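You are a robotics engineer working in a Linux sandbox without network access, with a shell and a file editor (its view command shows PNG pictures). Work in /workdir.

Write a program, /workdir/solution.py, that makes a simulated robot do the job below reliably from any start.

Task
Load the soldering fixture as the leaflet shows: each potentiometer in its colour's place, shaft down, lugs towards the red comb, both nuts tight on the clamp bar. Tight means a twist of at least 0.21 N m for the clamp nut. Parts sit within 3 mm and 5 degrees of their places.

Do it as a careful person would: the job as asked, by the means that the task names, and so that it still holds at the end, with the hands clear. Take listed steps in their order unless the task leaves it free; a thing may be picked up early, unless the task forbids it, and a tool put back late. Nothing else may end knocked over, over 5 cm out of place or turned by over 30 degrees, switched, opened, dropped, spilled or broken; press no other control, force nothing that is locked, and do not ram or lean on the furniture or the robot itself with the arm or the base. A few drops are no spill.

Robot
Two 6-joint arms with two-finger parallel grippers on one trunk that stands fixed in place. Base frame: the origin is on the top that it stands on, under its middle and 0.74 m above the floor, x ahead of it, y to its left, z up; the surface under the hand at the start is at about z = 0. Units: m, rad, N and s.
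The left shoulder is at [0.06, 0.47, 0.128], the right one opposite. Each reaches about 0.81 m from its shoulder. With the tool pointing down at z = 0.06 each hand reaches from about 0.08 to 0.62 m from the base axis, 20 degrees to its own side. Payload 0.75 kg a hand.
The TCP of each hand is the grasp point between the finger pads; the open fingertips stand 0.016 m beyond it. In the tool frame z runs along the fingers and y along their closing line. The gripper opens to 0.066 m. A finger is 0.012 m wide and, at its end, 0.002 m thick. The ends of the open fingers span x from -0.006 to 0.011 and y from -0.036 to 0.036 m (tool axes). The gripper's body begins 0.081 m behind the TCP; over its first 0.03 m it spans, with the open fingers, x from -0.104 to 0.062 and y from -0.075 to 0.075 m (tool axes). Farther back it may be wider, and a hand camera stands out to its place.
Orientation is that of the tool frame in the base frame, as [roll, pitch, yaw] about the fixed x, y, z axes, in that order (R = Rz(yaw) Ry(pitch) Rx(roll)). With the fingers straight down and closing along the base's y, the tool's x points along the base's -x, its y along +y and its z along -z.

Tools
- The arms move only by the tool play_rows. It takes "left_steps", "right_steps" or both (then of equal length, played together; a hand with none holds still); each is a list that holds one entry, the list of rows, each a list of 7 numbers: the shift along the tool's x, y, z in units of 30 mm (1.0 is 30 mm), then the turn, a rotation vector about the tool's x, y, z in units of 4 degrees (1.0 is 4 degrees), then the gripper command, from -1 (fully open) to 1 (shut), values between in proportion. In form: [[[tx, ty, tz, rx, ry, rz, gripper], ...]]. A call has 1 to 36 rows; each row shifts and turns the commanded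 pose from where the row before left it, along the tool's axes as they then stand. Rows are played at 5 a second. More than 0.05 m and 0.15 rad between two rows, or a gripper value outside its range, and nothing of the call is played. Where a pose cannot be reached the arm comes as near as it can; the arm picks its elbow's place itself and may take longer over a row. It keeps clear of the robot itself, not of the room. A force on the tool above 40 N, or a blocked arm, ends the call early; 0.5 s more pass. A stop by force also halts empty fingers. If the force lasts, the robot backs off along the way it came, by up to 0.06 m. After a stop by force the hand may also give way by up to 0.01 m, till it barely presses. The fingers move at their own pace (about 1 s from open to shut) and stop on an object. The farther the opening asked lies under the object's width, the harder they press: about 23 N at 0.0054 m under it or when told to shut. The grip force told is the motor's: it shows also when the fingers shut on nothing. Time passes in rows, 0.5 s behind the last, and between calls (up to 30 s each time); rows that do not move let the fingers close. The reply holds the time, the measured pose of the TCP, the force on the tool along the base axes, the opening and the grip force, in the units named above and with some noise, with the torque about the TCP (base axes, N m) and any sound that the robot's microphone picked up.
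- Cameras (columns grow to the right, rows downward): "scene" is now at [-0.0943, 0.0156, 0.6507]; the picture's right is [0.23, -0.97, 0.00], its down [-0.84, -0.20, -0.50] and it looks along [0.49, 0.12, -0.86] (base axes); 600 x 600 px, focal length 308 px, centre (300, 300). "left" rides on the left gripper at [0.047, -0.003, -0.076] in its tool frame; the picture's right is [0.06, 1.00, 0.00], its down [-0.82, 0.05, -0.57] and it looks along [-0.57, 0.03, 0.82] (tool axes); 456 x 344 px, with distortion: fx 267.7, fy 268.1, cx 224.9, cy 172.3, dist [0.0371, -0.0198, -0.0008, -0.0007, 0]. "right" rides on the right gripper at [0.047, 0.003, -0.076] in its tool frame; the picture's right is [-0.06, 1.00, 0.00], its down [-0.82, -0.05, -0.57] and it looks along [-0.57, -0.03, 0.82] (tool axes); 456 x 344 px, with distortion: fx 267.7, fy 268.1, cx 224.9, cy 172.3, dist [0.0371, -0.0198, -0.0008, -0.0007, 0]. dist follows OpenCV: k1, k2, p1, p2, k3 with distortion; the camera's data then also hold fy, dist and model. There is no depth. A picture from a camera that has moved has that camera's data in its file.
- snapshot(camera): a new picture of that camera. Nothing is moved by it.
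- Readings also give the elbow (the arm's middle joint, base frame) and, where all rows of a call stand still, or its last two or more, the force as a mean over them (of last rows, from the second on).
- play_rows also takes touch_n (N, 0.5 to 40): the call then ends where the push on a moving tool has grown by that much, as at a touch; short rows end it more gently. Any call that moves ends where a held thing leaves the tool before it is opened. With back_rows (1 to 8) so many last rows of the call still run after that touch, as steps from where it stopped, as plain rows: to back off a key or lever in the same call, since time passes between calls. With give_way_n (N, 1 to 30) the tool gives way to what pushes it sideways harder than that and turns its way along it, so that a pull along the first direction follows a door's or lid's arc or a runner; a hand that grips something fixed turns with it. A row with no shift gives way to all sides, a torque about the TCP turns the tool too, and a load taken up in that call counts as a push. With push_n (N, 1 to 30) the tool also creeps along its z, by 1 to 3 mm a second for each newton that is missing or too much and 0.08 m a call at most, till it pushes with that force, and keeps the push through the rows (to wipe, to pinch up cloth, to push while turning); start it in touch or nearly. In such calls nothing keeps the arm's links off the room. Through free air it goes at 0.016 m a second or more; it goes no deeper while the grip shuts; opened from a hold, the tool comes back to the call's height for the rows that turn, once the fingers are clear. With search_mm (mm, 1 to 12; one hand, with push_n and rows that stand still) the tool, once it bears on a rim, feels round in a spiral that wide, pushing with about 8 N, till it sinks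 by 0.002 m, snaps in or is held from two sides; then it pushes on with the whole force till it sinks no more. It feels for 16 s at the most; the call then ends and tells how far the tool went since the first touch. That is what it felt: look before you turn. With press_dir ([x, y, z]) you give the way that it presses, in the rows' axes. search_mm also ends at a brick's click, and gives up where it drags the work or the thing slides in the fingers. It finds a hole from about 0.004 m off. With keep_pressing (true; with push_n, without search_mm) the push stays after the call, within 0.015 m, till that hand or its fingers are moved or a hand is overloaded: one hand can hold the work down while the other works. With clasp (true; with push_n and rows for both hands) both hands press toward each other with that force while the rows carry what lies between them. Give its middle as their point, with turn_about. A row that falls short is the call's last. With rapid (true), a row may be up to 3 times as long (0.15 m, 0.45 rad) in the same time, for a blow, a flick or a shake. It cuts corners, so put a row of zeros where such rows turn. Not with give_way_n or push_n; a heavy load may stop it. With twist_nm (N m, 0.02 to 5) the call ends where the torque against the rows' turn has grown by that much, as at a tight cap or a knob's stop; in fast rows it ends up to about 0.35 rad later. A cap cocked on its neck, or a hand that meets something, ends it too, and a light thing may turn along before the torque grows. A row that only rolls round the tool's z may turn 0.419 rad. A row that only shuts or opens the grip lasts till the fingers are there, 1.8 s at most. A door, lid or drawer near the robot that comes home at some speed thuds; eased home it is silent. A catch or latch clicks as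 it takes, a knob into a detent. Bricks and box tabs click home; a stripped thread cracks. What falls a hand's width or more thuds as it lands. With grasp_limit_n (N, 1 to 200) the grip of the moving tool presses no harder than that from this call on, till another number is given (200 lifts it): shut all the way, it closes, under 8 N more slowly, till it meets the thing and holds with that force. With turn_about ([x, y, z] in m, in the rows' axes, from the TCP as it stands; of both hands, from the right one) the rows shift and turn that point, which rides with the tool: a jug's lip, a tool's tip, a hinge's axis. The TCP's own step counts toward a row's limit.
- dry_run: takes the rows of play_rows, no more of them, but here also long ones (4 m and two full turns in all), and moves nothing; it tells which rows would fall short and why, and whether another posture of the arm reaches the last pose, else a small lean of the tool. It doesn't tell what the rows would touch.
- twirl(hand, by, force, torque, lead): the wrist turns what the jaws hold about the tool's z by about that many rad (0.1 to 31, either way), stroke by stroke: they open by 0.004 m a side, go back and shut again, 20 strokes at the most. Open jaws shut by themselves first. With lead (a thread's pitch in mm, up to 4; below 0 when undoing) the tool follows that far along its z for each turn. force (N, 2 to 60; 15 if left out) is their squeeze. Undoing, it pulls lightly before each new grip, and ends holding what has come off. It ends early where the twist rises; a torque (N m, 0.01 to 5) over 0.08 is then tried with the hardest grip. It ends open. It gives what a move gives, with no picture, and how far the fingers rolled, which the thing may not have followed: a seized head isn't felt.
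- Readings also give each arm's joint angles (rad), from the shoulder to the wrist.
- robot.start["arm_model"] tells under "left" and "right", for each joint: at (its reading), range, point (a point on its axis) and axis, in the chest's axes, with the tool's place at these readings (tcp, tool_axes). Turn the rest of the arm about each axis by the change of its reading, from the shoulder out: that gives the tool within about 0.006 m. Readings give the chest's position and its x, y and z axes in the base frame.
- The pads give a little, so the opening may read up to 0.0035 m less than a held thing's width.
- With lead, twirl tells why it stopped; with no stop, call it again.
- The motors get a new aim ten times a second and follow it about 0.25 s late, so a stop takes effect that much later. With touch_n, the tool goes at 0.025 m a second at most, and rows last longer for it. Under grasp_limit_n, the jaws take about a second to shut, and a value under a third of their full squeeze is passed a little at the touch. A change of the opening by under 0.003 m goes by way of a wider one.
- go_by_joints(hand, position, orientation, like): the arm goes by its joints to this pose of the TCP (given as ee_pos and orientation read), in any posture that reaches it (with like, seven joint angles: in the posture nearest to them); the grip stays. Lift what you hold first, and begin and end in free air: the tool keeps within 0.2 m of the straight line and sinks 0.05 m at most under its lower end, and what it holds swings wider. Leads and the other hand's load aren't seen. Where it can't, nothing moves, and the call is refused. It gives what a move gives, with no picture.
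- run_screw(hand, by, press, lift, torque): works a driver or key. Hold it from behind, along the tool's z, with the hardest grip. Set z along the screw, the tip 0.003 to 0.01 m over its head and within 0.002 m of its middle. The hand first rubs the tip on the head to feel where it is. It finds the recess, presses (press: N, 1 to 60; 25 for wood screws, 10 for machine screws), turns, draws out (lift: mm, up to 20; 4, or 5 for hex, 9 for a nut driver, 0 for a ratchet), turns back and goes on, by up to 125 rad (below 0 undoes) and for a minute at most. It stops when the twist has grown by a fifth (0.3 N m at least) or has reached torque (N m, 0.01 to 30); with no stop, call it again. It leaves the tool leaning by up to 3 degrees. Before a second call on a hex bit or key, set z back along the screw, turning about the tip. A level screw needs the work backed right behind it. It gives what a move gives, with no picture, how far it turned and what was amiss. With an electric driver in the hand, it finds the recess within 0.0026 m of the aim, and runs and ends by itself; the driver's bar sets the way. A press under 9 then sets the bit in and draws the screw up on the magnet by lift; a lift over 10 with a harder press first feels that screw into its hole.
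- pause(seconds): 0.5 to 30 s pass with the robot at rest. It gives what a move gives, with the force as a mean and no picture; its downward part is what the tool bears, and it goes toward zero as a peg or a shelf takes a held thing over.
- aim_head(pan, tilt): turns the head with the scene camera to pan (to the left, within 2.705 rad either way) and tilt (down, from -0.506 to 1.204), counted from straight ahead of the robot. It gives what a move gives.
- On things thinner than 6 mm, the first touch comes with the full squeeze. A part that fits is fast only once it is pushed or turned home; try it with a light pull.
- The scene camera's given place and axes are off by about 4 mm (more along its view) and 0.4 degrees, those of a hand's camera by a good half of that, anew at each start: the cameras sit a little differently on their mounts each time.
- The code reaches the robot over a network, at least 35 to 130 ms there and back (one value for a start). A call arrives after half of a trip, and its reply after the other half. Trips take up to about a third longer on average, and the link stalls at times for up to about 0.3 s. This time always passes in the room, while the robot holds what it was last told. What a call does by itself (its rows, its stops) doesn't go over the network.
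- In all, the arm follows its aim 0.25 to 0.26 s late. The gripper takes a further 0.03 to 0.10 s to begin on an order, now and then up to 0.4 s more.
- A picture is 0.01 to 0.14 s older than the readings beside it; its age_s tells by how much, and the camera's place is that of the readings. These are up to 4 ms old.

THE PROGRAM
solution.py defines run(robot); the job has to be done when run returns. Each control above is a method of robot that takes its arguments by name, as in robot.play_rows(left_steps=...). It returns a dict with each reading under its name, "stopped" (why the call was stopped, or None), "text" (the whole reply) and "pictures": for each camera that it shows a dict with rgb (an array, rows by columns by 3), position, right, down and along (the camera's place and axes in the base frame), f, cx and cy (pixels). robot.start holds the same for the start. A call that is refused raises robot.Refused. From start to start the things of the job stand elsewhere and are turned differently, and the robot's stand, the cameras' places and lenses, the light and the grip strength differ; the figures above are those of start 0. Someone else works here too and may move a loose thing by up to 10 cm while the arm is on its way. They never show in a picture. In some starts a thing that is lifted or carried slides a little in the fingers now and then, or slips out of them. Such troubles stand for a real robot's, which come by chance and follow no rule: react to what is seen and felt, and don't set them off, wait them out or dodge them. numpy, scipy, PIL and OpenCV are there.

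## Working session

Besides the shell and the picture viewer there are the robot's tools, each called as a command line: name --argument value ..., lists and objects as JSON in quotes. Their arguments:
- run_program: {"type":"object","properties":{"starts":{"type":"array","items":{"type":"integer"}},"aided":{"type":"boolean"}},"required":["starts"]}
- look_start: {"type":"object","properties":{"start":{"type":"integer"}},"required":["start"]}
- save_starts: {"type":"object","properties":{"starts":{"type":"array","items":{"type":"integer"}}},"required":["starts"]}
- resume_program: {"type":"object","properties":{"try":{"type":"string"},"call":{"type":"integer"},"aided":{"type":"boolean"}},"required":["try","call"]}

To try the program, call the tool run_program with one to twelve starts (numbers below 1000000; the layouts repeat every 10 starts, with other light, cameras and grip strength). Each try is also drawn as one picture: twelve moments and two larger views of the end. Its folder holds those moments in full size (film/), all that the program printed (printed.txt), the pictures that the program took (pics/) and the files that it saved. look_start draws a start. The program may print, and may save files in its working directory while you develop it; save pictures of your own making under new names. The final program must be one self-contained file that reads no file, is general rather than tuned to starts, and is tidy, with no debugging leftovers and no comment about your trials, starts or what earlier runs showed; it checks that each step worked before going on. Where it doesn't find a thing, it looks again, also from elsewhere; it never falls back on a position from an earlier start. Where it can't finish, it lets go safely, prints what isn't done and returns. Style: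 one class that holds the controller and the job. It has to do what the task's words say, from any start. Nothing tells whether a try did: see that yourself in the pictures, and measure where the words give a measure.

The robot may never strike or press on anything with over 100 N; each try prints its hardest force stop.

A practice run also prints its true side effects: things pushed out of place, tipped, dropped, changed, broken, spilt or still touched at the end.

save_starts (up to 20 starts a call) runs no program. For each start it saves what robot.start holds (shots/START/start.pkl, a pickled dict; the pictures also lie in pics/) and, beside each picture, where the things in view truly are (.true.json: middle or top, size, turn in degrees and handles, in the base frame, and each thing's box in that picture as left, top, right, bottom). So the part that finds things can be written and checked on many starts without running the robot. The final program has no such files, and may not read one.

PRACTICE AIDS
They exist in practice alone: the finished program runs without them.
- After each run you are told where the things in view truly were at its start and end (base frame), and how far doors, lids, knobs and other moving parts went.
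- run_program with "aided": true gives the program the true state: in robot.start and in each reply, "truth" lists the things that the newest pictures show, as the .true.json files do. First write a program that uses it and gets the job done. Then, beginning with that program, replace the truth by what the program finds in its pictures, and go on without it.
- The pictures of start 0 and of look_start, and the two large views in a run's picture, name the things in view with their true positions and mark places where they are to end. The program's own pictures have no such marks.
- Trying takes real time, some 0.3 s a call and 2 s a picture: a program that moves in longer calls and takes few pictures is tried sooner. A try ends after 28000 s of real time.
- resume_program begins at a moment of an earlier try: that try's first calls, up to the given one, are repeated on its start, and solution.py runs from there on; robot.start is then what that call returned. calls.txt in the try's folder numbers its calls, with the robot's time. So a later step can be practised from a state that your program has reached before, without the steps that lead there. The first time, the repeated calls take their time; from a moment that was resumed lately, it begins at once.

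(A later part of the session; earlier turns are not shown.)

```bash
cd /workdir && cat src/30_motion.py src/35_plan.py
```

```text
    # ------------------------------------------------------------------ moving

    def note(self, reply):
        """Takes in a reply's readings; the fine TCP position sharpens the coarsely rounded angles."""
        for hand, arm in self.arms.items():
            q = arm.signs * np.array(reply[hand + "_joint angles"])[arm.joints]
            read, tcp, twists = self.read_pose(reply, hand), self.links(hand, q)[-1], self.joint_twists(hand, q)
            rows = np.vstack([12 * (twists[:3] + np.cross(twists[3:].T, tcp[:3, 3]).T), twists[3:], np.eye(6)])
            misses = np.r_[12 * (read - tcp)[:3, 3], turn_of(read @ inverse(tcp)), np.zeros(6)]
            arm.q = q + np.linalg.lstsq(rows, misses, rcond=None)[0]
            arm.opening, arm.push = reply[hand + "_opening"], reply[hand + "_wrist_force"][2]
            arm.twist = reply[hand + "_wrist_torque"][2]
        return reply

    def play(self, hand, aims):
        """Commands these joint angles, one set a row; a row that would be too long is split. False if rows fell short."""
        arm = self.arms[hand]
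        rows, ends, whole = [], [], True
        for aim in aims:
            start = ends[-1] if ends else arm.aim
            step = inverse(self.links(hand, start)[-1]) @ self.links(hand, aim)[-1]
            parts = int(max(np.linalg.norm(step[:3, 3]) / 0.046, np.linalg.norm(turn_of(step)) / 0.14)) + 1
            if np.array_equal(aim[:5], start[:5]):
                parts = int(abs(aim[5] - start[5]) / 0.4) + 1
            for part in range(1, parts + 1):
                before = ends[-1] if ends else arm.aim
                ends.append(start + (aim - start) * part / parts)
                step = inverse(self.links(hand, before)[-1]) @ self.links(hand, ends[-1])[-1]
                rows.append(np.r_[step[:3, 3] / 0.03, turn_of(step) / (4 * DEG), arm.grip].round(9).tolist())
        for first in range(0, len(rows), 36):
            reply = self.note(self.robot.play_rows(**{hand + "_steps": [rows[first:first + 36]]}))
            arm.aim = ends[first:first + 36][-1]
            if reply["stopped"] or "out of reach" in reply["text"]:
                self.guess_aim(hand)
                whole = False
            if reply["stopped"]:
                raise RuntimeError(f"the {hand} arm stopped: {reply['stopped']}")
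        return whole

    def guess_aim(self, hand):
        """Notes that the arm's aim is known only roughly, as after a stop."""
        arm = self.arms[hand]
        arm.aim = arm.q - (self.lag(hand, arm.q, True) + self.lag(hand, arm.q, False)) / 2
        arm.aim_known = False

    def regain_aim(self, hand):
        """Gives the arm an aim that is known exactly, about where it is; for free air."""
        arm = self.arms[hand]
        self.guess_aim(hand)
        pose = self.links(hand, arm.aim)[-1]
        readings = np.zeros(7)
        readings[arm.joints] = arm.signs * arm.aim
        self.note(self.robot.go_by_joints(hand=hand, position=pose[:3, 3].tolist(), like=readings.tolist(),
                                          orientation=Rotation.from_matrix(pose[:3, :3]).as_euler("xyz").tolist()))
        arm.aim_known = True

    def lag(self, hand, q, rising):
        """How far each joint comes to rest off its aim, by the way that it came; the shoulder's grows with its load."""
        _, shoulder, elbow, _, wrist, tcp = self.links(hand, np.r_[0, q[1:]])
        lever = np.dot((0.3, 0.45, 0.25), [link[0, 3] - shoulder[0, 3] for link in (elbow, wrist, tcp)])
        sag = np.eye(6)[1] * max(lever, 0.08)
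        weight = np.array([0, 0.008, 0.014, 0, 0, 0]) * (self.load_of(hand) == "nest")
        return self.arms[hand].learnt + weight + np.where(rising, self.RISING_LAG + 0.015 * sag, self.FALLING_LAG + 0.108 * sag)

    def slack(self, hand):
        """How far each joint's aim has to go before the joint turns back."""
        return self.lag(hand, self.arms[hand].q, False) - self.lag(hand, self.arms[hand].q, True)

    def glide(self, hand, path, touching=False):
        """Drives the joints along a path of one set of angles a row, and learns their lag unless they may touch."""
        arm = self.arms[hand]
        q, aim, rising, slack = arm.q, arm.aim, arm.rising, self.slack(hand)
        aims, moved = [], np.zeros(6, bool)
        for goal in path:
            moving = np.abs(goal - q) > np.where((goal > q) == rising, 1e-4, 0.05 * slack)
            turning = moving & ((goal > q) != rising)
            rising = rising ^ turning
            if turning.any():
                aim = np.where(turning, q - self.lag(hand, q, rising), aim)
                aims.append(aim)
            q = np.where(moving, goal, q)
            aim = np.where(moving, q - self.lag(hand, q, rising), aim)
            aims.append(aim)
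            moved |= moving
        arm.rising = rising
        whole = self.play(hand, aims)
        if not touching and np.linalg.norm((self.tool(hand) - self.tool(hand, q))[:3, 3]) > 0.022:
            raise RuntimeError(f"the {hand} hand did not get where it was sent")
        if whole and not touching and arm.push < self.TOUCH:
            surprise = moved * (arm.q - arm.aim - self.lag(hand, arm.q, rising))
            arm.learnt = arm.learnt + 0.5 * np.clip(surprise, -0.02, 0.02)

    def line(self, hand, pose, pace=0.012, touching=False):
        """Moves the tool straight to a pose nearby."""
        start = self.tool(hand)
        step, turn = (pose - start)[:3, 3], turn_of(inverse(start) @ pose)
        rows = max(np.linalg.norm(step), 0.15 * np.linalg.norm(turn)) / pace
        path = [self.joints_for(hand, shift(*share * step) @ start @ frame(turn=share * turn)) for share in ramp(rows)]
        if any(q is None for q in path):
            raise RuntimeError(f"the {hand} hand cannot reach along a line")
        self.glide(hand, path, touching)

    def lift(self, hand, height):
        """Raises the arm's aim straight up, wherever it lies, as far as the arm reaches and its links stay clear."""
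        arm, room = self.arms[hand], self.room(hand)
        start, least = self.links(hand, arm.aim)[-1], min(self.gaps(hand, arm.aim, room, arm.opening)[0], 6 * MM) - 2 * MM
        aims = (self.solve(hand, shift(z=share * height) @ start) for share in ramp(height / 0.01))
        self.play(hand, takewhile(lambda aim: aim is not None and self.gaps(hand, aim, room, arm.opening)[0] > least, aims))

    def roll(self, hand, angle):
        """Rolls the wrist briskly to this angle of its joint."""
        arm = self.arms[hand]
        arm.rising = np.r_[arm.rising[:5], angle > arm.aim[5]]
        self.play(hand, [np.r_[arm.aim[:5], angle]])

    def grip(self, hand, opening):
        """Opens the fingers so far, or shuts them for an opening of zero."""
        arm = self.arms[hand]
        arm.grip = 1 - 2 * opening / FULL_OPENING
        self.play(hand, [arm.aim])

    def rates(self, hand, key):
        """How each joint moves a frame that rides on the tool, in that frame's axes."""
        to_key = inverse(self.tool(hand) @ key) @ self.footing(hand)
        return adjoint(to_key) @ self.joint_twists(hand, self.arms[hand].q + self.value(hand)[:6])

    def correction(self, hand, key, goal, tolerance):
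        """Joint steps that bring a frame on the tool to a goal. A joint stays if moving it would blur more than
        it mends, as after a turn back."""
        arm, slack, scale = self.arms[hand], self.slack(hand), in_units(tolerance)
        rows = self.rates(hand, key) / scale[:, None]
        wanted = twist_of(inverse(self.tool(hand) @ key) @ goal) / scale
        options = []
        for used in map(np.array, product((False, True), repeat=6)):
            step = np.zeros(6)
            step[used] = np.linalg.lstsq(rows[:, used], wanted, rcond=None)[0]
            blur = used * np.where((step > 0) == arm.rising, 8e-4, 1.2e-3 + 0.06 * slack)
            options.append((np.sum((wanted - rows @ step) ** 2) + np.sum((rows * blur) ** 2) + used.any(), step))
        return min(options, key=lambda option: option[0])[1]

    def settle(self, hand, key, goal, tolerance):
        """Nudges the joints till a frame on the tool is about at a goal. Returns how far off it stays."""
        for count in range(10):
            step, miss = self.correction(hand, key, goal, tolerance), np.linalg.norm((self.tool(hand) @ key - goal)[:3, 3])
            if not step.any() or self.arms[hand].push > 2 * self.TOUCH or miss < (count - 3) * 0.9 * MM or count == 9:
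                return miss
            self.glide(hand, [self.arms[hand].q + step])

    # ------------------------------------------------------------------ keeping clear

    def reach(self, hand, pose):
        """Joint angles for this tool pose, or None if there are none that work well."""
        q = self.joints_for(hand, pose)
        return q if q is not None and np.all((self.POSTURES[:, 0] < q) & (q < self.POSTURES[:, 1])) else None

    def radius(self, hand, pose):
        return np.linalg.norm((pose[:3, 3] - self.arms[hand].shoulder)[:2])

    def whim(self, pose):
        """A cost for tool poses like those of this step's setbacks, and a random one, so that another way gets tried."""
        alike = sum(np.linalg.norm((pose - other)[:2, 3]) < 0.04 and np.sum(pose[:3, :3] * other[:3, :3]) > 2.87
                    for other in self.setbacks)
        return 2 * alike + self.random.random() * min(len(self.setbacks), 4)

    def load_of(self, hand):
        return next((name for name, thing in self.things.items() if thing.hand == hand), None)

    def scenery(self):
        """(pose, bulk) of the walls, of what stands along them, and of the leaflet with the space behind it."""
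        bench, leaflet = (self.pose(name) if name in self.things else shift(z=-2) for name in ("plate", "leaflet"))
        return [(bench, self.WALLS_BULK), (bench, self.CLUTTER_BULK), (leaflet, self.LEAFLET_BULK)]

    def room(self, hand, skip=()):
        """What this arm must not meet: the walls alone, and everything."""
        scenery = self.scenery()
        return merged(scenery[:1]), merged(scenery + self.bodies([hand, self.load_of(hand), "leaflet", *skip]))

    def gaps(self, hand, q, room, opening, load=None):
        """How clear the arm's links and the hand with its load are of the room, and how high the hand is."""
        upper_arm, forearm, gripper = self.arm_bodies(hand, q, opening)
        carried = [gripper] + ([(gripper[0] @ self.local_pose(load), self.shapes[self.things[load].kind])] if load else [])
        foot, spread = (*self.arms[hand].shoulder[:2], 0.022), (opening - 0.04) / 2
        shy = np.linalg.norm(apply(gripper[0], self.KEEP_OFF[:, :3]) - foot, axis=1) - self.KEEP_OFF[:, 3] - max(spread, 0)
        return np.array([min(distance(*upper_arm, room[0]), distance(*forearm, room[1]), *shy),
                         min(distance(*body, room[1]) for body in carried),
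                         min(apply(pose, body.cloud)[:, 2].min() for pose, body in carried)])

    def rows_between(self, hand, start, goal):
        """How many rows a move by the joints takes."""
        step = inverse(self.links(hand, start)[-1]) @ self.links(hand, goal)[-1]
        return max(np.linalg.norm(step[:3, 3]) / 0.04, np.linalg.norm(turn_of(step)) / 0.125, np.abs(goal - start).max() / 0.135)

    def waypoints(self, hand, start, goal, scatter):
        """Places to pass through: above both ends, farther in and out, in the open between them, and scattered about these."""
        found = []
        for q, out, up in product((start, goal), (0, 0.05, 0.12, -0.06, -0.14), (0.025, 0.07, 0.15)):
            found.append(self.reach(hand, shift(out * np.cos(q[0]), out * np.sin(q[0]), up) @ self.tool(hand, q)))
        for share, radius, height in product((0, 0.5, 1), (0.3, 0.42), (0.15, 0.27)):
            base = start[0] + share * (goal[0] - start[0])
            place = (*self.arms[hand].shoulder[:2] + radius * np.array([np.cos(base), np.sin(base)]), height)
            if (q := self.reach(hand, tool_down(place, base))) is not None:
                found += [np.r_[q[:5], roll] for roll in {0: [start[5]], 1: [goal[5]]}.get(share, [start[5], goal[5]])]
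        farthest = max(LIFTING_REACH, self.radius(hand, self.tool(hand, goal)) + MM) if self.load_of(hand) == "nest" else np.inf
        found = [q for q in found if q is not None]
        if scatter:
            found += [np.clip(q + scatter * self.random.normal(size=6), *self.POSTURES.T) for q in found + [start, goal] * 8]
        return [q for q in found if self.radius(hand, self.tool(hand, q)) < farthest]

    def route(self, hand, goal, margin, scatter):
        """The quickest chain of joint moves to a goal that keeps a margin (less near its ends), or None."""
        start, opening, room, load = self.arms[hand].q, self.arms[hand].opening, self.room(hand), self.load_of(hand)
        ends = [(self.tool(hand, q)[:3, 3], self.gaps(hand, q, room, opening, load)) for q in (start, goal)]

        def clear(q):
            place = self.tool(hand, q)[:3, 3]
            need = np.min([gaps - MM + 12 * margin * np.linalg.norm(place - end) * np.array([0.3, 1, 3]) for end, gaps in ends]
                          + [(margin, margin, 0.036 + margin)], axis=0)
            return np.all(self.gaps(hand, q, room, opening, load) >= need)

        def passable(a, b):
            count = int(self.rows_between(hand, a, b) * 2.5) + 3
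            shares = sorted((np.arange(count) + 0.5) / count, key=lambda share: share * count * 0.618 % 1)
            return all(clear(a + (b - a) * share) for share in [0.03, 0.97, *shares])

        if passable(start, goal):
            return [start, goal]
        nodes = [start, goal, *filter(clear, self.waypoints(hand, start, goal, scatter))]
        costs = np.array([[self.rows_between(hand, a, b) + 3 for b in nodes] for a in nodes])
        costs[0, 1], passed = np.inf, set()
        while (before := dijkstra(costs, indices=0, return_predecessors=True)[1])[1] >= 0:
            chain = [1]
            while chain[0]:
                chain.insert(0, before[chain[0]])
            for edge in set(zip(chain, chain[1:])) - passed:
                if not passable(nodes[edge[0]], nodes[edge[1]]):
                    costs[edge] = costs[edge[::-1]] = np.inf
                    break
                passed.add(edge)
            else:
                return [nodes[index] for index in chain]
        return None

    def travel(self, hand, pose, opening=None):
        """Brings the tool to a pose by a clear way; an empty hand may narrow before that or widen after it."""
        arm, self.goal = self.arms[hand], pose
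        if not arm.aim_known:
            self.regain_aim(hand)
        if opening and opening < arm.opening - 1.5 * MM:
            self.grip(hand, opening)
        goal = self.joints_for(hand, pose)
        chains = (self.route(hand, goal, margin * MM, scatter) for margin, scatter in ((18, 0), (9, 0.06), (4, 0.1), (4, 0.2)))
        if goal is None or not (chain := next(filter(None, chains), None)):
            raise RuntimeError(f"the {hand} arm has no clear way")
        care = 1.6 if self.load_of(hand) == "nest" else 1
        self.glide(hand, [a + (b - a) * share for a, b in zip(chain, chain[1:])
                          for share in ramp(max(care * self.rows_between(hand, a, b), 1.1))])
        if opening and opening > arm.opening + 1.5 * MM:
            self.grip(hand, opening)

    def park(self, hand):
        """Takes an arm to its side, out of the other's way and the head's view."""
        pose = tool_down((0.33, 0.42 * SIDE[hand], 0.28), 0)
        if np.abs(twist_of(inverse(self.tool(hand)) @ pose) / in_units([40, 40, 40, 20, 20, 20])).max() > 1:
            self.travel(hand, pose)

    def park_both(self):
        for hand in ("right", "left"):
            self.park(hand)
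```

```bash
cd /workdir && grep -v -E "glide|route|  fit|  grip" runs/039_start46/out.txt | cut -c1-260 | head -30
```

```text
wall 04:46:06
[5 11s] SURVEY {'plate': [347.0, 104.0, -0.0], 'leaflet': [514.0, 129.0, 3.0], 'rack': [337.0, 404.0, 0.0], 'clamp': [320.0, -137.0, 0.0], 'comb': [284.0, -213.0, -0.0], 'nest': [305.0, -71.0, -0.0], 'green 1': [445.0, 309.0, 0.0], 'green 2': [440.0, 197.0, 0.
[5 11s] CHECKPOINT advance 0 5
[13 28s] CHECKPOINT advance 0 13
[22 43s] CHECKPOINT advance 0 22
[28 50s] SITS nest False 178.15 -40.88 -12.36 -0.89 -1.12 96.86
[28 50s] plan nest () False 0.2
[28 50s] plan nest ['clamp', 'nut 9', 'green 3', 'green 2', 'comb', 'nut 10', 'blue 6', 'green 1', 'green 4', 'blue 8', 'blue 5', 'blue 7'] False 0.1
[28 50s] BLOCKER nest None
trouble: no hand can move the nest part
[28 50s] CHECKPOINT recover 28
[31 56s] SURVEY {'plate': [347.0, 104.0, -0.0], 'leaflet': [514.0, 129.0, 3.0], 'rack': [337.0, 401.0, -0.0], 'clamp': [320.0, -140.0, 0.0], 'comb': [283.0, -217.0, -0.0], 'nest': [305.0, -74.0, -0.0], 'green 1': [446.0, 306.0, 0.0], 'green 2': [440.0, 195.0, 
[31 56s] CHECKPOINT advance 0 31
[37 70s] SITS nest False 179.02 -40.93 -12.55 -0.59 -0.93 96.99
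[37 70s] plan nest () False 0.1
[37 70s] plan nest ['clamp', 'nut 9', 'green 3', 'green 2', 'comb', 'nut 10', 'blue 6', 'green 1', 'green 4', 'blue 13', 'blue 8', 'blue 5', 'blue 7'] False 0.1
[37 70s] BLOCKER nest None
trouble: no hand can move the nest part
[37 70s] CHECKPOINT recover 37
[40 76s] SURVEY {'plate': [347.0, 104.0, -0.0], 'leaflet': [514.0, 129.0, 3.0], 'rack': [337.0, 401.0, -0.0], 'clamp': [320.0, -141.0, -0.0], 'comb': [283.0, -217.0, -0.0], 'nest': [305.0, -74.0, -0.0], 'green 1': [446.0, 307.0, 0.0], 'green 2': [441.0, 195.0,
[40 76s] CHECKPOINT advance 0 40
[46 90s] SITS nest False 178.50 -41.08 -12.32 -0.20 -0.43 96.94
[46 90s] plan nest () False 0.1
[46 90s] plan nest ['clamp', 'nut 9', 'green 3', 'green 2', 'comb', 'nut 10', 'blue 6', 'green 1', 'green 4', 'blue 13', 'blue 8', 'blue 5', 'blue 7'] False 0.1
[46 90s] BLOCKER nest None
trouble: no hand can move the nest part
[46 90s] CHECKPOINT recover 46
[49 96s] SURVEY {'plate': [347.0, 104.0, -0.0], 'leaflet': [514.0, 129.0, 3.0], 'rack': [337.0, 401.0, -0.0], 'clamp': [320.0, -141.0, -0.0], 'comb': [283.0, -217.0, 0.0], 'nest': [305.0, -74.0, -0.0], 'green 1': [446.0, 307.0, 0.0], 'green 2': [440.0, 195.0, 
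[49 96s] CHECKPOINT advance 0 49
[55 109s] SITS nest False 178.63 -41.31 -11.85 -1.62 -1.50 96.68
```

```bash
cd /workdir && grep -E "  fit" runs/039_start46/out.txt | cut -c1-230 | head -36; ls runs/039_start46/f00[1-9]*.jpg
```

```text
[0 0s]   fit 1 ['left'] {'finger-1': 0.84, 'finger1': 0.93} dl 0.00 0.00 0.00 0.00 0.00 0.00
[0 0s]   fit 2 ['right'] {'finger-1': 0.83, 'finger1': 0.8} dr 0.00 0.00 0.00 0.00 0.00 0.00
[0 0s]   fit 3 ['scene'] {'plate': 0.8}
[0 0s]   fit 4 ['scene'] {'leaflet': 0.77}
[0 0s]   fit 5 ['scene'] {'rack': 0.99}
[5 11s]   fit 6 ['scene'] {'plate': 0.8, 'rack': 1.0}
[5 11s]   fit 7 ['scene'] {'clamp': 0.95}
[5 11s]   fit 8 ['scene'] {'comb': 0.99}
[5 11s]   fit 9 ['scene'] {'nest': 0.76}
[5 11s]   fit 10 ['scene'] {'nut 9': 1.0}
[5 11s]   fit 11 ['scene'] {'nut 10': 1.0}
[5 11s]   fit 12 ['scene'] {}
[5 11s]   fit 13 ['scene'] {'nut 12': 0.55}
[7 19s]   fit 14 ['right'] {'plate': 0.82, 'clamp': 1.0, 'comb': 1.0, 'nest': 1.0, 'nut 9': 1.0} dr -1.06 4.29 0.15 2.18 -1.26 1.22
[9 22s]   fit 15 ['right'] {'plate': 0.85, 'clamp': 1.0, 'comb': 1.0, 'nest': 1.0, 'nut 9': 0.93} dr 1.30 -0.18 0.35 -0.05 -0.21 0.00
[11 24s]   fit 16 ['right'] {'plate': 0.86, 'clamp': 0.99, 'comb': 0.79, 'nest': 1.0, 'nut 9': 0.93} dr 0.28 0.10 -0.65 0.11 0.09 0.16
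[13 28s]   fit 17 ['right'] {'plate': 0.77, 'clamp': 1.0, 'comb': 0.95, 'nest': 1.0, 'nut 10': 0.76} dr 0.91 -1.09 -0.24 -0.03 -0.01 -0.08
[16 35s]   fit 18 ['left'] {'plate': 0.76, 'rack': 1.0} dl 1.38 -6.91 1.12 -0.38 0.10 1.39
[18 37s]   fit 19 ['left'] {'plate': 0.77, 'rack': 1.0, 'nut 9': 0.91, 'nut 10': 0.88} dl 1.06 2.03 0.10 0.39 -0.50 -0.34
[20 40s]   fit 20 ['left'] {'plate': 0.44, 'rack': 1.0} dl 0.34 -0.11 0.47 0.06 0.04 -0.04
[22 43s]   fit 21 ['left'] {'plate': 0.77, 'clamp': 0.99, 'comb': 0.94, 'nest': 1.0, 'nut 9': 0.83} dl -0.36 3.07 -0.36 0.02 -0.05 -0.09
[24 46s]   fit 22 ['left'] {'plate': 0.82, 'rack': 1.0} dl 0.98 -0.04 0.56 -0.05 0.10 0.09
[26 48s]   fit 23 ['left'] {'plate': 0.81, 'nut 9': 0.98} dl -0.05 0.19 0.53 -0.03 0.05 0.04
[28 50s]   fit 24 ['left'] {'plate': 0.89, 'clamp': 1.0, 'nest': 1.0, 'nut 9': 0.97} dl 0.22 0.86 0.64 -0.07 0.05 -0.05
[31 56s]   fit 25 ['scene'] {'plate': 0.83, 'rack': 1.0, 'clamp': 0.98, 'comb': 0.99, 'nest': 0.76, 'nut 9': 1.0, 'nut 10': 1.0}
[31 56s]   fit 26 ['scene'] {'clamp': 0.95}
[31 56s]   fit 27 ['scene'] {'comb': 0.99}
[31 56s]   fit 28 ['scene'] {'nest': 0.74}
[31 56s]   fit 29 ['scene'] {}
[31 56s]   fit 30 ['scene'] {}
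[33 64s]   fit 31 ['left'] {'plate': 0.75, 'nut 9': 0.95} dl 0.19 0.14 0.19 -0.01 -0.03 -0.05
[35 67s]   fit 32 ['left'] {'plate': 0.95, 'clamp': 0.99, 'comb': 0.95, 'nest': 0.97, 'nut 9': 1.0} dl 0.61 -0.12 -0.46 -0.03 -0.14 -0.06
[37 70s]   fit 33 ['left'] {'plate': 0.78, 'clamp': 0.99, 'nest': 1.0, 'nut 9': 0.98} dl 0.11 -0.48 -0.00 0.01 -0.04 -0.04
[40 76s]   fit 34 ['scene'] {'plate': 0.83, 'rack': 1.0, 'clamp': 0.97, 'comb': 0.99, 'nest': 0.74, 'nut 9': 1.0, 'nut 10': 1.0}
[40 76s]   fit 35 ['scene'] {'clamp': 0.97}
[40 76s]   fit 36 ['scene'] {'comb': 0.99}
runs/039_start46/f001_left.jpg
runs/039_start46/f002_right.jpg
runs/039_start46/f003_scene.jpg
runs/039_start46/f004_scene.jpg
runs/039_start46/f005_scene.jpg
runs/039_start46/f006_scene.jpg
runs/039_start46/f007_scene.jpg
runs/039_start46/f008_scene.jpg
runs/039_start46/f009_scene.jpg
```

View /workdir/runs/039_start46/f003_scene.jpg

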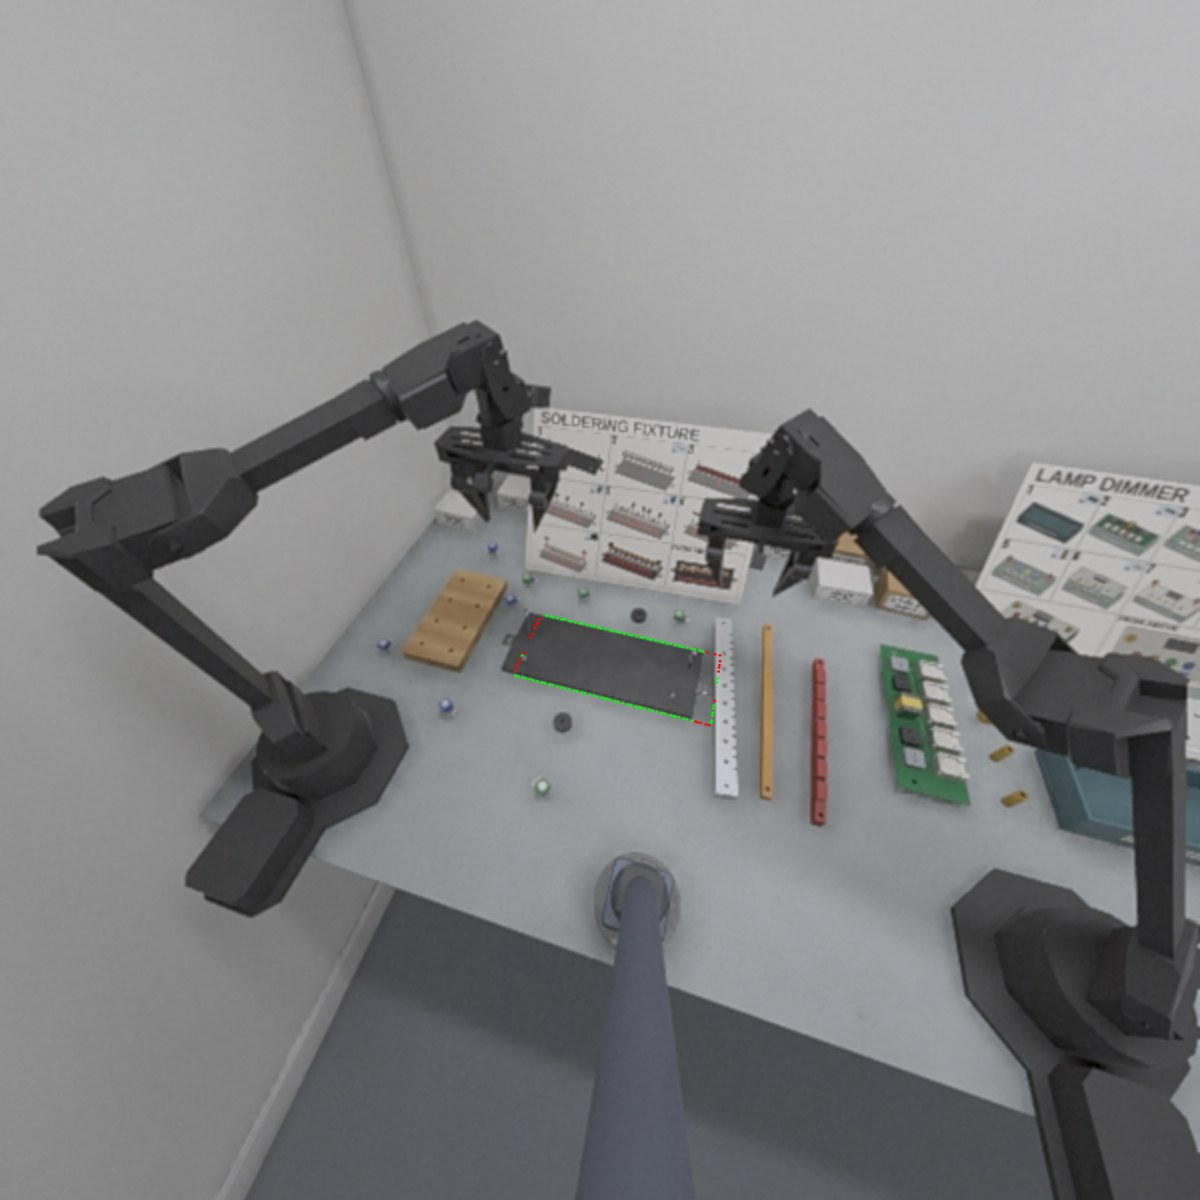

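```bash
cd /workdir && cat src/10_shapes.py
```

```text
def box(x, y, z, bevel=0.0):
    """Corner points of a box given by its three spans, its edges rounded by `bevel`."""
    corners = np.array([(a, b, c) for a in x for b in y for c in z], float)
    if not bevel:
        return corners
    outward = np.sign(corners - corners.mean(axis=0))
    arcs = unit(np.array([(a, b, c) for a in (0, 1) for b in (0, 1) for c in (0, 1)][1:], float))
    return (corners[:, None] + bevel * outward[:, None] * (arcs - 1)).reshape(-1, 3)


def cylinder(x, y, z, diameter):
    angles = np.arange(24) * np.pi / 12
    return np.array([(x + diameter / 2 * np.cos(a), y + diameter / 2 * np.sin(a), h) for a in angles for h in z])


def disc(x, y, z, diameter):
    return cylinder(x, y, (z - 0.01, z + 0.01), diameter)


def bulk(boxes, spacing=4):
    """A body for clearance checks: its boxes (given as low and high corner in mm) and points along their edges."""
    boxes = np.array(boxes, float)
    cloud = [np.roll((value, a, b), axis) for low, high in boxes for axis in range(3)
             for value in np.linspace(low[axis], high[axis], int((high - low)[axis] / spacing) + 2)
             for a in (low[axis - 2], high[axis - 2]) for b in (low[axis - 1], high[axis - 1])]
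    return SimpleNamespace(boxes=boxes * MM, cloud=np.unique(cloud, axis=0) * MM)


def shape(solids, marks=(), unseen=(), above=-np.inf, spacing=4):
    """A part's bulk with samples of its edges. Solids and marks are (points in mm, tone) and convex."""
    samples, tones, owners = [], [], []
    for index, (points, tone) in enumerate([*solids, *marks]):
        hull = ConvexHull(points)
        normals = hull.equations[:, :3]
        for face, (corners, neighbours) in enumerate(zip(hull.simplices, hull.neighbors)):
            for opposite, other in enumerate(neighbours):
                a, b = points[np.delete(corners, opposite)] * MM
                if other > face and normals[face] @ normals[other] < 0.9999 and max(a[2], b[2]) > above:
                    count = int(np.ceil(np.linalg.norm(b - a) / MM))
                    samples += [(a + (b - a) * (k + 0.5) / count, (b - a) / count, normals[face], normals[other])
                                for k in range(count)]
                    tones += [tone] * count
                    owners += [index if index < len(solids) else -1] * count
    model = bulk([(p.min(axis=0), p.max(axis=0)) for p in [points for points, _ in solids] + list(unseen)], spacing)
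    model.at, model.along, model.face_a, model.face_b = np.array(samples).transpose(1, 0, 2)
    model.tone, model.owner, model.rank = np.array(tones), np.array(owners), np.arange(len(tones)) * 0.618034 % 1
    return model


def part_shapes():
    posts = [x + s * 8.8 for x in PLACES_X for s in ENDS]
    shapes = {
        "plate": shape([(box((-160, 160), (-87.5, 36.5), (0, PLATE_TOP)), "dark")],
                       unseen=[cylinder(s * STUD_X, 0, (PLATE_TOP, STUD_TOP), 6) for s in ENDS]
                       + [cylinder(s * PIN_X, PIN_Y, (PLATE_TOP, PIN_TOP), 6) for s in ENDS]
                       + [box((-182, 182), (-37.5, -13.5), (0, 6))]),
        "nest": shape([], [(disc(x, 0, NEST_TOP, 7.2), "dark") for x in PLACES_X[:-1]]
                      + [(disc(s * STUD_X, 0, NEST_TOP, 6.4), "dark") for s in ENDS]
                      + [(box((x - 1.5, x + 1.5), (-13.5, -9.5), (NEST_TOP, 25)), "dark") for x in posts],
                      unseen=[box((-153, 153), (-14, 14), (0, NEST_TOP))]),
        "comb": shape([(box((-133, 133), (-7, 7), (0, 22)), "red")]
                      + [(box((x - 12.5, x + 12.5), (-7, 7), (20, 28), 1), "red") for x in PLACES_X[1:] - 15.5],
                      [(disc(s * PIN_X, 0, 22, 6.6), "dark") for s in ENDS], spacing=6),
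        "clamp": shape([(box((-153, 153), (-7, 7), (0, CLAMP_TOP)), "orange")],
                       [(disc(s * STUD_X, 0, CLAMP_TOP, 6.7), "dark") for s in ENDS]),
        "nut": shape([(cylinder(0, 0, (3.5, 15), 29.4), "dark")], [(disc(0, 0, 15, 6.4), "dark")],
                     unseen=[cylinder(0, 0, (0, 3.5), 16)]),
        "rack": shape([(box((-52, 52), (-100, 100), (0, 24)), "wood")]),
        "leaflet": shape([(box((-213, 213), (0, 3), (0, 302)), "pale")], spacing=12),
    }
    for colour in COLOURS:
        shapes[colour] = shape([(box((-8, 8), (-8, 8), (SHAFT, POT_TOP), 1.5), colour)],
                               [(disc(0, 0, POT_TOP, 10), "not " + colour)],
                               unseen=[cylinder(0, 0, (0, SHAFT), 6), box((-6.5, 6.5), (-20, -8), (20, 21.5))])
    for s in ENDS:
        corners = [(2.6 + x * (5.2 + 0.2 * up), s * y, 16 - up)
                   for x in ENDS for up in (0, 36) for y in (0.04 * up, 0.5 + 0.44 * up)]
        shapes[f"finger{s}"] = shape([(np.array(corners), "dark")], above=0)
    return shapes


@lru_cache
def gripper_bulk(opening):
    """The fingers, rails, camera, bracket and wrist in the tool frame, for an opening in mm."""
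    steps = (0, 4, 9, 14, 21, 30, 41, 54, 70, 97)
    fingers = [np.sort([(-2.8 - 0.2 * up, s * opening / 2, 16 - up),
                        (8 + 0.2 * up, s * (opening / 2 + min(1.5 + 0.43 * up, 34)), 16 - start)], axis=0)
               for s in ENDS for start, up in zip(steps, steps[1:])]
    return bulk(fingers + [((-32, -75, -108), (32, 75, -79)), ((25, -28, -115), (65, 28, -62)),
                           ((-106, -32, -170), (0, 32, -79)), ((-45, -45, -240), (45, 45, -105))], 400)


@lru_cache
def grasps(kind):
    """Ways to hold a part: the tool's pose in the part's frame, the point pinched, the width there, and a cost."""
    leans = (0, 10, -10, 20, -20, 30, -30, 40, -40)
    ways, holds = product((0, 180), leans), [(11 if kind == "clamp" else 13, 9, 0)]
    if kind == "nut":
        ways, holds = product(range(0, 360, 30), leans), [(12, 9, 0)]
    if kind in COLOURS:
        ways = [*product(range(0, 360, 90), (*range(-170, 190, 10), -45, 45)), *product(range(45, 360, 90), leans)]
        holds = [(27.5, 11.5, 0), (28, 14, 1), (24, 14, 1.2)]
    found = []
    for (heading, lean), (height, depth, cost) in product(ways, holds):
        over_lugs, cornerwise = kind in COLOURS and heading % 180 != 90, kind in COLOURS and heading % 90 > 0
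        height += 2.5 * over_lugs * np.sin(lean * DEG) ** 2
        pinch = tool_down((0, 0, height * MM), heading * DEG, lean * DEG)
        pose = pinch @ shift(0 if kind == "nut" else -2.6 * MM, 0, -depth * MM)
        if over_lugs:
            if apply(pose, box((-2.8, 8), (0, 0), (-20, 16)) * MM)[:, 2].min() < 22.5 * MM:
                continue
            cost += 0.7 + 4 * cornerwise
        found.append(SimpleNamespace(pose=pose, pinch=pinch, cornerwise=cornerwise, cost=cost))
    return found


def pot_rests():
    """The turns in which a potentiometer stays on a level surface; in the last it barely does."""
    return [spin(y=s * np.pi / 2) for s in ENDS] + [spin(x=tilt * DEG) for tilt in (0, 50, -90, 180, 130)]


def pot_surface():
    """Points on a potentiometer with their normals, areas and looks: body, disc, lug board, shaft or lug."""
    grid = np.arange(-7, 8, 2)
    patches = []
    for s, a, b in product(ENDS, grid, grid):
        patches.append(((a, b, 26 + 6 * s), (0, 0, s), 4, 0 if np.hypot(a, b) > 4 + s else 2 - s))
        if abs(b) < 6:
            patches += [((8 * s, a, 26 + b), (s, 0, 0), 4, 0), ((a, 8 * s, 26 + b), (0, s, 0), 4, 0)]
    for s, x, y in product(ENDS, (-5, -2.5, 0, 2.5, 5), (-9.1, -10.7, -12.5, -14.5, -16.3, -19.5)):
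        on_board = y > -13 and (x % 5 or y != -10.7)
        if on_board or x % 5 == 0:
            patches.append(((x, y, 20.7 + 0.7 * s), (0, 0, s), 5, 2 if on_board else 4))
    for angle, z in product(np.arange(8) * np.pi / 4, range(1, SHAFT, 2)):
        patches.append(((3 * np.cos(angle), 3 * np.sin(angle), z), (np.cos(angle), np.sin(angle), 0), 4.7, 3))
    points, normals, areas, looks = map(np.array, zip(*patches))
    return SimpleNamespace(points=points * MM - BODY, normals=normals, areas=areas * MM ** 2, looks=looks)


def tone_of(rgb, tone):
    """A value that is about one higher on a surface of this tone than beside it."""
    red, green, blue = rgb[..., 0], rgb[..., 1], rgb[..., 2]
    if tone.startswith("not "):
        return -tone_of(rgb, tone[4:])
    if tone == "blue":
        return 2 * (blue - red) / (blue + red + 20)
    if tone == "green":
        return 3.5 * (2 * green - red - blue) / (2 * green + red + blue + 40)
    if tone == "red":
        return 2 * (red - green) / (red + green + 20)
    if tone == "orange":
        return 1.8 * (red - blue) / (red + blue + 20)
    if tone == "wood":
        return 3 * (red - blue) / (red + blue + 20)
    if tone == "pale":
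        return np.log(red + 8)
    return -1.6 * np.log((red + green + blue) / 3 + 8)


def crossings(starts, ends, boxes):
    """Where each line, counted from 0 at its start to 1 at its end, enters each box."""
    step = (ends - starts)[:, None]
    step = np.where(np.abs(step) < 1e-9, 1e-9, step)
    low, high = (boxes[:, 0] - starts) / step, (boxes[:, 1] - starts) / step
    enter, leave = np.minimum(low, high).max(axis=2), np.maximum(low, high).min(axis=2)
    return np.where((enter < leave) & (leave > 0), enter, np.inf)


def least_distance(points, boxes):
    """Between points and boxes that are given along matching axes; below zero inside."""
    outside = np.maximum(boxes[..., 0, :] - points, points - boxes[..., 1, :])
    deepest = outside.max(axis=-1)
    return np.where(deepest > 0, np.linalg.norm(np.maximum(outside, 0), axis=-1), deepest)


def merged(bodies):
    """Many (pose, bulk) as one cloud and one list of boxes, for `distance`."""
    return SimpleNamespace(cloud=np.vstack([apply(pose, body.cloud) for pose, body in bodies]),
                           to_local=np.array([inverse(pose)[:3] for pose, body in bodies for _ in body.boxes]),
                           boxes=np.vstack([body.boxes for _, body in bodies]))


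def distance(pose, body, others, limit=0.03):
    """The gap between a bulk at a pose and merged bodies, up to a limit."""
    low, high = body.boxes[:, 0].min(axis=0), body.boxes[:, 1].max(axis=0)
    points = apply(inverse(pose), others.cloud)
    points = points[np.all((points > low - limit) & (points < high + limit), axis=1)]
    centre = others.to_local @ pose @ np.r_[(low + high) / 2, 1]
    near = least_distance(centre, others.boxes) < np.linalg.norm(high - low) / 2 + limit
    relative = others.to_local[near] @ pose
    own = body.cloud @ relative[:, :, :3].transpose(0, 2, 1) + relative[:, None, :, 3]
    return min(least_distance(points[:, None], body.boxes).min(initial=limit),
               least_distance(own, others.boxes[near, None]).min(initial=limit))
```

```bash
cd /workdir && python story.py 039_start42 039_start43 039_start49 039_start45 039_start47 039_start44 | grep -v "leaflet \['new" | uniq -c | cut -c1-240
```

```text
      1 == 039_start42
      1     !! play_rows ['t: 432.8', 'stopped in row 1 (left hand): the held thing left the tool; the commanded pose is now the measured one'
      1     trouble: the left arm stopped: stopped in row 1 (left hand): the held thing left the tool; the commanded pose is now the measured 
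      1 [246 444s] green 11 ['new']->[155, 586]  ; green 3 gone [197, 558]
      9     trouble: the left camera has no clear view
      1     Not done: the green potentiometer for place 7, the blue potentiometer for place 3, the blue potentiometer for place 5, the blue po
      1 == 039_start43
      1     trouble: the fingers did not shut on the green part
      1 [236 428s] clamp [128, -169]->[62, 110]  ; blue 6 [280, 300]->[121, 166]
      1 [275 510s] identify blue 11 False [549. 416.   0.] tilt 0
      1     trouble: a potentiometer was not where it had been seen
      1 [279 519s] blue 11 gone [549, 416]
      1     trouble: the green part has been moved
      1 [310 573s] identify green 4 True [299. 310.   2.] tilt 76
      1 [331 629s] green 4 gone [299, 310]
      1     !! play_rows ['t: 636.1', 'heard: thud']
      1     trouble: no loose green part is in sight
      1 [355 669s] blue 12 ['new']->[124, 351]  ; blue 7 gone [122, 308]
      9     trouble: no loose green part is in sight
      1     Not done: the green potentiometer for place 7, the blue potentiometer for place 3, the blue potentiometer for place 5, the blue po
      1 == 039_start49
      1     !! play_rows ['t: 101.2', 'stopped in row 1 (left hand): the held thing left the tool; the commanded pose is now the measured one'
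      1     trouble: the left arm stopped: stopped in row 1 (left hand): the held thing left the tool; the commanded pose is now the measured 
      1 [238 450s] identify blue 11 False [253. 524.   0.] tilt 0
      1     trouble: a potentiometer was not where it had been seen
      1 [242 462s] blue 11 gone [253, 524]
      1     !! play_rows ['t: 670.2', 'stopped in row 16 (left hand): the held thing left the tool; the commanded pose is now the measured one
      1     trouble: the left arm stopped: stopped in row 16 (left hand): the held thing left the tool; the commanded pose is now the measured
      1 [366 677s] blue 12 ['new']->[406, 251]  ; blue 7 gone [316, 479]
      1 [371 689s] identify blue 12 True [438. 268.   8.] tilt 90
      1 [389 726s] identify blue 12 True [196. 182.   8.] tilt 90
      1     The fixture is loaded and both nuts are tight.
      1 == 039_start45
      1     trouble: a potentiometer was not where it had been seen
      1 [202 352s] green 11 ['new']->[-11, 107]  ; green 2 gone [347, 307]
      1 [243 420s] identify green 11 True [ -6. 111.  32.] tilt 180
      1 [267 474s] identify green 11 True [ 73. 156.  32.] tilt 180
      1 [289 518s] identify green 11 True [ 44. 157.   7.] tilt 85
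      1 [309 555s] identify green 11 True [205. 219.   8.] tilt 90
      1     trouble: the green part has shifted in the fingers
      1 [334 606s] green 12 ['new']->[85, 151]  ; green 11 gone [205, 219]
      1 [339 616s] identify green 12 True [ 61. 157.   8.] tilt 90
      1     The fixture is loaded and both nuts are tight.
      1 == 039_start47
      1     trouble: the nest part has been moved
      1 [31 60s] nest [158, 26]->[232, -38]
      1     trouble: a potentiometer was not where it had been seen
      1 [211 397s] green 11 ['new']->[20, 118]  ; green 3 gone [50, 170]
      1 [243 460s] identify green 11 True [ 25. 124.  32.] tilt 180
      1 [261 500s] identify green 11 True [ 38. 180.   8.] tilt 90
      1     The fixture is loaded and both nuts are tight.
      1 == 039_start44
      1     trouble: the green part has been moved
      1 [146 254s] green 11 ['new']->[481, 178]  ; green 2 gone [426, 228]
      1 [151 265s] identify green 3 True [332. 352.  32.] tilt 180
      1 [173 315s] identify green 3 True [399. 361.  32.] tilt 180
      1 [191 354s] identify green 3 True [367. 371.   8.] tilt 90
      1 [215 405s] identify green 3 True [104. 140.   8.] tilt 90
      1 [273 505s] identify green 11 True [501. 189.  33.] tilt 167
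      1 [295 544s] identify green 11 True [388. 361.  32.] tilt 180
      1 [316 586s] identify green 11 True [366. 371.  10.] tilt 94
      1 [337 628s] identify green 11 True [379. 355.  11.] tilt 95
      1     The fixture is loaded and both nuts are tight.
```

```bash
cd /workdir && grep -n -E "^\[(22[5-9]|2[3-4][0-9]|25[0-2]) |trouble|!!" runs/039_start42/out.txt | cut -c1-250 | head -60
```

```text
327:[225 379s]   grip left 0.027 0.0274 0.1
328:[226 381s]   glide l 5  dq [ 0.65 -1.67  5.25  0.06 -2.05 -1.66] miss mm [-0.5   1.13 -0.78] F [0.0, 0.8, -2.4]
329:[227 381s]   fit 67 ['left'] {'plate': 0.99, 'nest': 0.95, 'green 1': 1.0, 'green 2': 1.0, 'green 4': 1.0} dl 0.07 -0.11 -0.17 0.01 -0.01 0.08
330:[227 381s] SITS green 1 True 0.08 -0.63 -0.35 -1.41 0.03 0.11
331:[227 381s] CHECKPOINT advance 5 227
332:[227 381s]   route left 0.018000000000000002 3 [225.55 518.08 106.45] [-0.21 -0.31  2.4   0.38  1.42  0.64] 0.4
333:[228 387s]   glide l 19  dq [-1.37  3.77 -3.92 -2.11  0.53 -6.04] miss mm [ 0.97 -0.82  0.06] F [3.4, -1.2, -0.1]
334:[229 388s]   grip left 0.066 0.0659 0.0
335:[230 388s]   fit 68 ['left'] {'rack': 0.81} dl 0.38 0.43 0.32 0.06 0.07 0.12
336:[230 388s]   route left 0.018000000000000002 3 [238.51 530.67  82.66] [-0.06  0.07  2.22  0.32  1.59 -2.87] 0.7
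337:[232 403s]   glide l 37  dq [ -3.66   3.88 -10.53  -1.58   1.11  -3.88] miss mm [ 3.32 -1.18  0.42] F [1.1, 0.9, 1.1]
338:[233 403s]   fit 69 ['left'] {'rack': 0.44} dl 0.00 0.00 0.00 0.00 0.00 0.00
339:[233 403s]   fit 70 ['left', 'left'] {'green 3': 0.89} dl -0.08 0.00 0.16 0.01 -0.01 0.03
340:[233 403s]   fit 71 ['left', 'left'] {'green 3': 0.62} dl 0.07 -0.10 -0.05 0.03 0.00 0.02
341:[233 403s]   fit 72 ['left', 'left'] {'green 3': 0.97} dl 0.17 -0.06 -0.02 -0.00 -0.02 0.03
342:[233 403s]   fit 73 ['left', 'left'] {'green 3': 0.87} dl -0.11 0.01 0.15 0.00 -0.01 0.03
343:[233 403s]   fit 74 ['left', 'left'] {'green 3': 0.86} dl 0.42 -0.03 0.30 -0.00 0.04 0.02
344:[233 403s] identify green 3 True 196.61 558.24 0.11 -0.03 0.14 -36.91
345:[233 403s] plan green 3 () False 1.3
346:[233 403s] plan green 3 ['nut 9', 'nut 10', 'blue 6', 'blue 8', 'clamp', 'blue 7', 'blue 5'] False 2.3
347:[233 403s] BLOCKER green 3 None
348:[234 414s]   grip left 0.04 0.0401 0.0
349:[234 414s]   route left 0.018000000000000002 None [199.25 551.97  67.44] [ 0.01 -0.25  2.51  0.37  1.29  2.12] 1.2
350:[234 414s]   route left 0.009000000000000001 4 [199.25 551.97  67.44] [ 0.01 -0.25  2.51  0.37  1.29  2.12] 1.7
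351:[236 428s]   glide l 48  dq [-7.46  1.03  4.08  1.64 -4.44 -4.21] miss mm [-0.13 -0.89 -1.09] F [0.3, -0.6, 1.5]
352:[237 429s]   glide l 6  dq [ 1.57  2.26  0.12  2.58 -8.96  1.08] miss mm [ 1.38  0.41 -0.97] F [0.8, 0.1, 1.7]
353:[238 430s]   glide l 1  dq [ 1.71  0.3   1.34  4.47  0.42 -0.04] miss mm [-0.52  1.02  0.04] F [1.4, -0.5, 0.6]
354:[239 431s]   glide l 1  dq [ 1.26  0.77  0.51 -0.02  1.35  1.74] miss mm [-0.6   0.22 -0.06] F [1.5, 0.0, 0.9]
355:[239 431s]  settled -0.27 -0.49 0.35 0.61 0.32 0.06
356:   !! play_rows ['t: 432.8', 'stopped in row 1 (left hand): the held thing left the tool; the commanded pose is now the measured one']
357:trouble: the left arm stopped: stopped in row 1 (left hand): the held thing left the tool; the commanded pose is now the measured one
358:[240 433s] CHECKPOINT recover 240
359:[242 436s]   grip left 0.025 0.0251 0.1
360:[244 439s]   route left 0.018000000000000002 2 [330. 420. 280.] [-0.21 -0.24  1.65 -0.01  1.73 -0.28] 0.1
361:[245 444s]   glide l 22  dq [  6.59 -10.44  10.67  -1.8   11.93   9.12] miss mm [-5.19  2.6  -0.21] F [-2.7, 0.7, -3.7]
362:[246 444s]   fit 75 ['scene'] {'plate': 0.98, 'rack': 1.0, 'clamp': 0.98, 'comb': 0.89, 'nest': 0.73, 'nut 9': 1.0, 'nut 10': 1.0}
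363:[246 444s]   fit 76 ['scene'] {'clamp': 0.98}
364:[246 444s] SURVEY {'plate': [294.0, 139.0, 0.0], 'leaflet': [480.0, 143.0, -4.0], 'rack': [283.0, 415.0, 0.0], 'clamp': [345.0, -172.0, 0.0], 'blue 5': [423.0, 323.0, 0.0], 'blue 6': [434.0, 187.0, 0.0], 'blue 7': [154.0, 280.0, 0.0], 'blue 8': [
365:[246 444s] CHECKPOINT advance 5 246
366:trouble: the left camera has no clear view
367:[246 444s] CHECKPOINT recover 246
368:[248 448s]   fit 77 ['scene'] {'plate': 0.98, 'rack': 0.99, 'clamp': 0.98, 'comb': 0.89, 'nest': 0.75, 'nut 9': 1.0, 'nut 10': 1.0}
369:[248 448s]   fit 78 ['scene'] {'clamp': 0.98}
370:[248 448s] SURVEY {'plate': [294.0, 139.0, 0.0], 'leaflet': [480.0, 143.0, -4.0], 'rack': [283.0, 415.0, 0.0], 'clamp': [345.0, -172.0, 0.0], 'blue 5': [423.0, 323.0, 0.0], 'blue 6': [434.0, 187.0, 0.0], 'blue 7': [154.0, 280.0, 0.0], 'blue 8': [
371:[248 448s] CHECKPOINT advance 5 248
372:trouble: the left camera has no clear view
373:[248 448s] CHECKPOINT recover 248
374:[250 451s]   fit 79 ['scene'] {'plate': 0.98, 'rack': 0.99, 'clamp': 0.98, 'comb': 0.89, 'nest': 0.76, 'nut 9': 1.0, 'nut 10': 1.0}
375:[250 451s]   fit 80 ['scene'] {'clamp': 0.98}
376:[250 451s] SURVEY {'plate': [294.0, 139.0, 0.0], 'leaflet': [480.0, 143.0, -4.0], 'rack': [283.0, 415.0, 0.0], 'clamp': [345.0, -172.0, 0.0], 'blue 5': [423.0, 323.0, 0.0], 'blue 6': [434.0, 187.0, 0.0], 'blue 7': [154.0, 279.0, 0.0], 'blue 8': [
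377:[250 451s] CHECKPOINT advance 5 250
378:trouble: the left camera has no clear view
379:[250 451s] CHECKPOINT recover 250
380:[252 454s]   fit 81 ['scene'] {'plate': 0.98, 'rack': 0.99, 'clamp': 0.98, 'comb': 0.93, 'nest': 0.76, 'nut 9': 1.0, 'nut 10': 1.0}
381:[252 454s]   fit 82 ['scene'] {'clamp': 0.98}
382:[252 454s] SURVEY {'plate': [294.0, 139.0, 0.0], 'leaflet': [480.0, 143.0, -4.0], 'rack': [283.0, 415.0, 0.0], 'clamp': [345.0, -172.0, 0.0], 'blue 5': [423.0, 323.0, 0.0], 'blue 6': [435.0, 187.0, 0.0], 'blue 7': [154.0, 280.0, 0.0], 'blue 8': [
383:[252 454s] CHECKPOINT advance 5 252
384:trouble: the left camera has no clear view
385:[252 454s] CHECKPOINT recover 252
390:trouble: the left camera has no clear view
```

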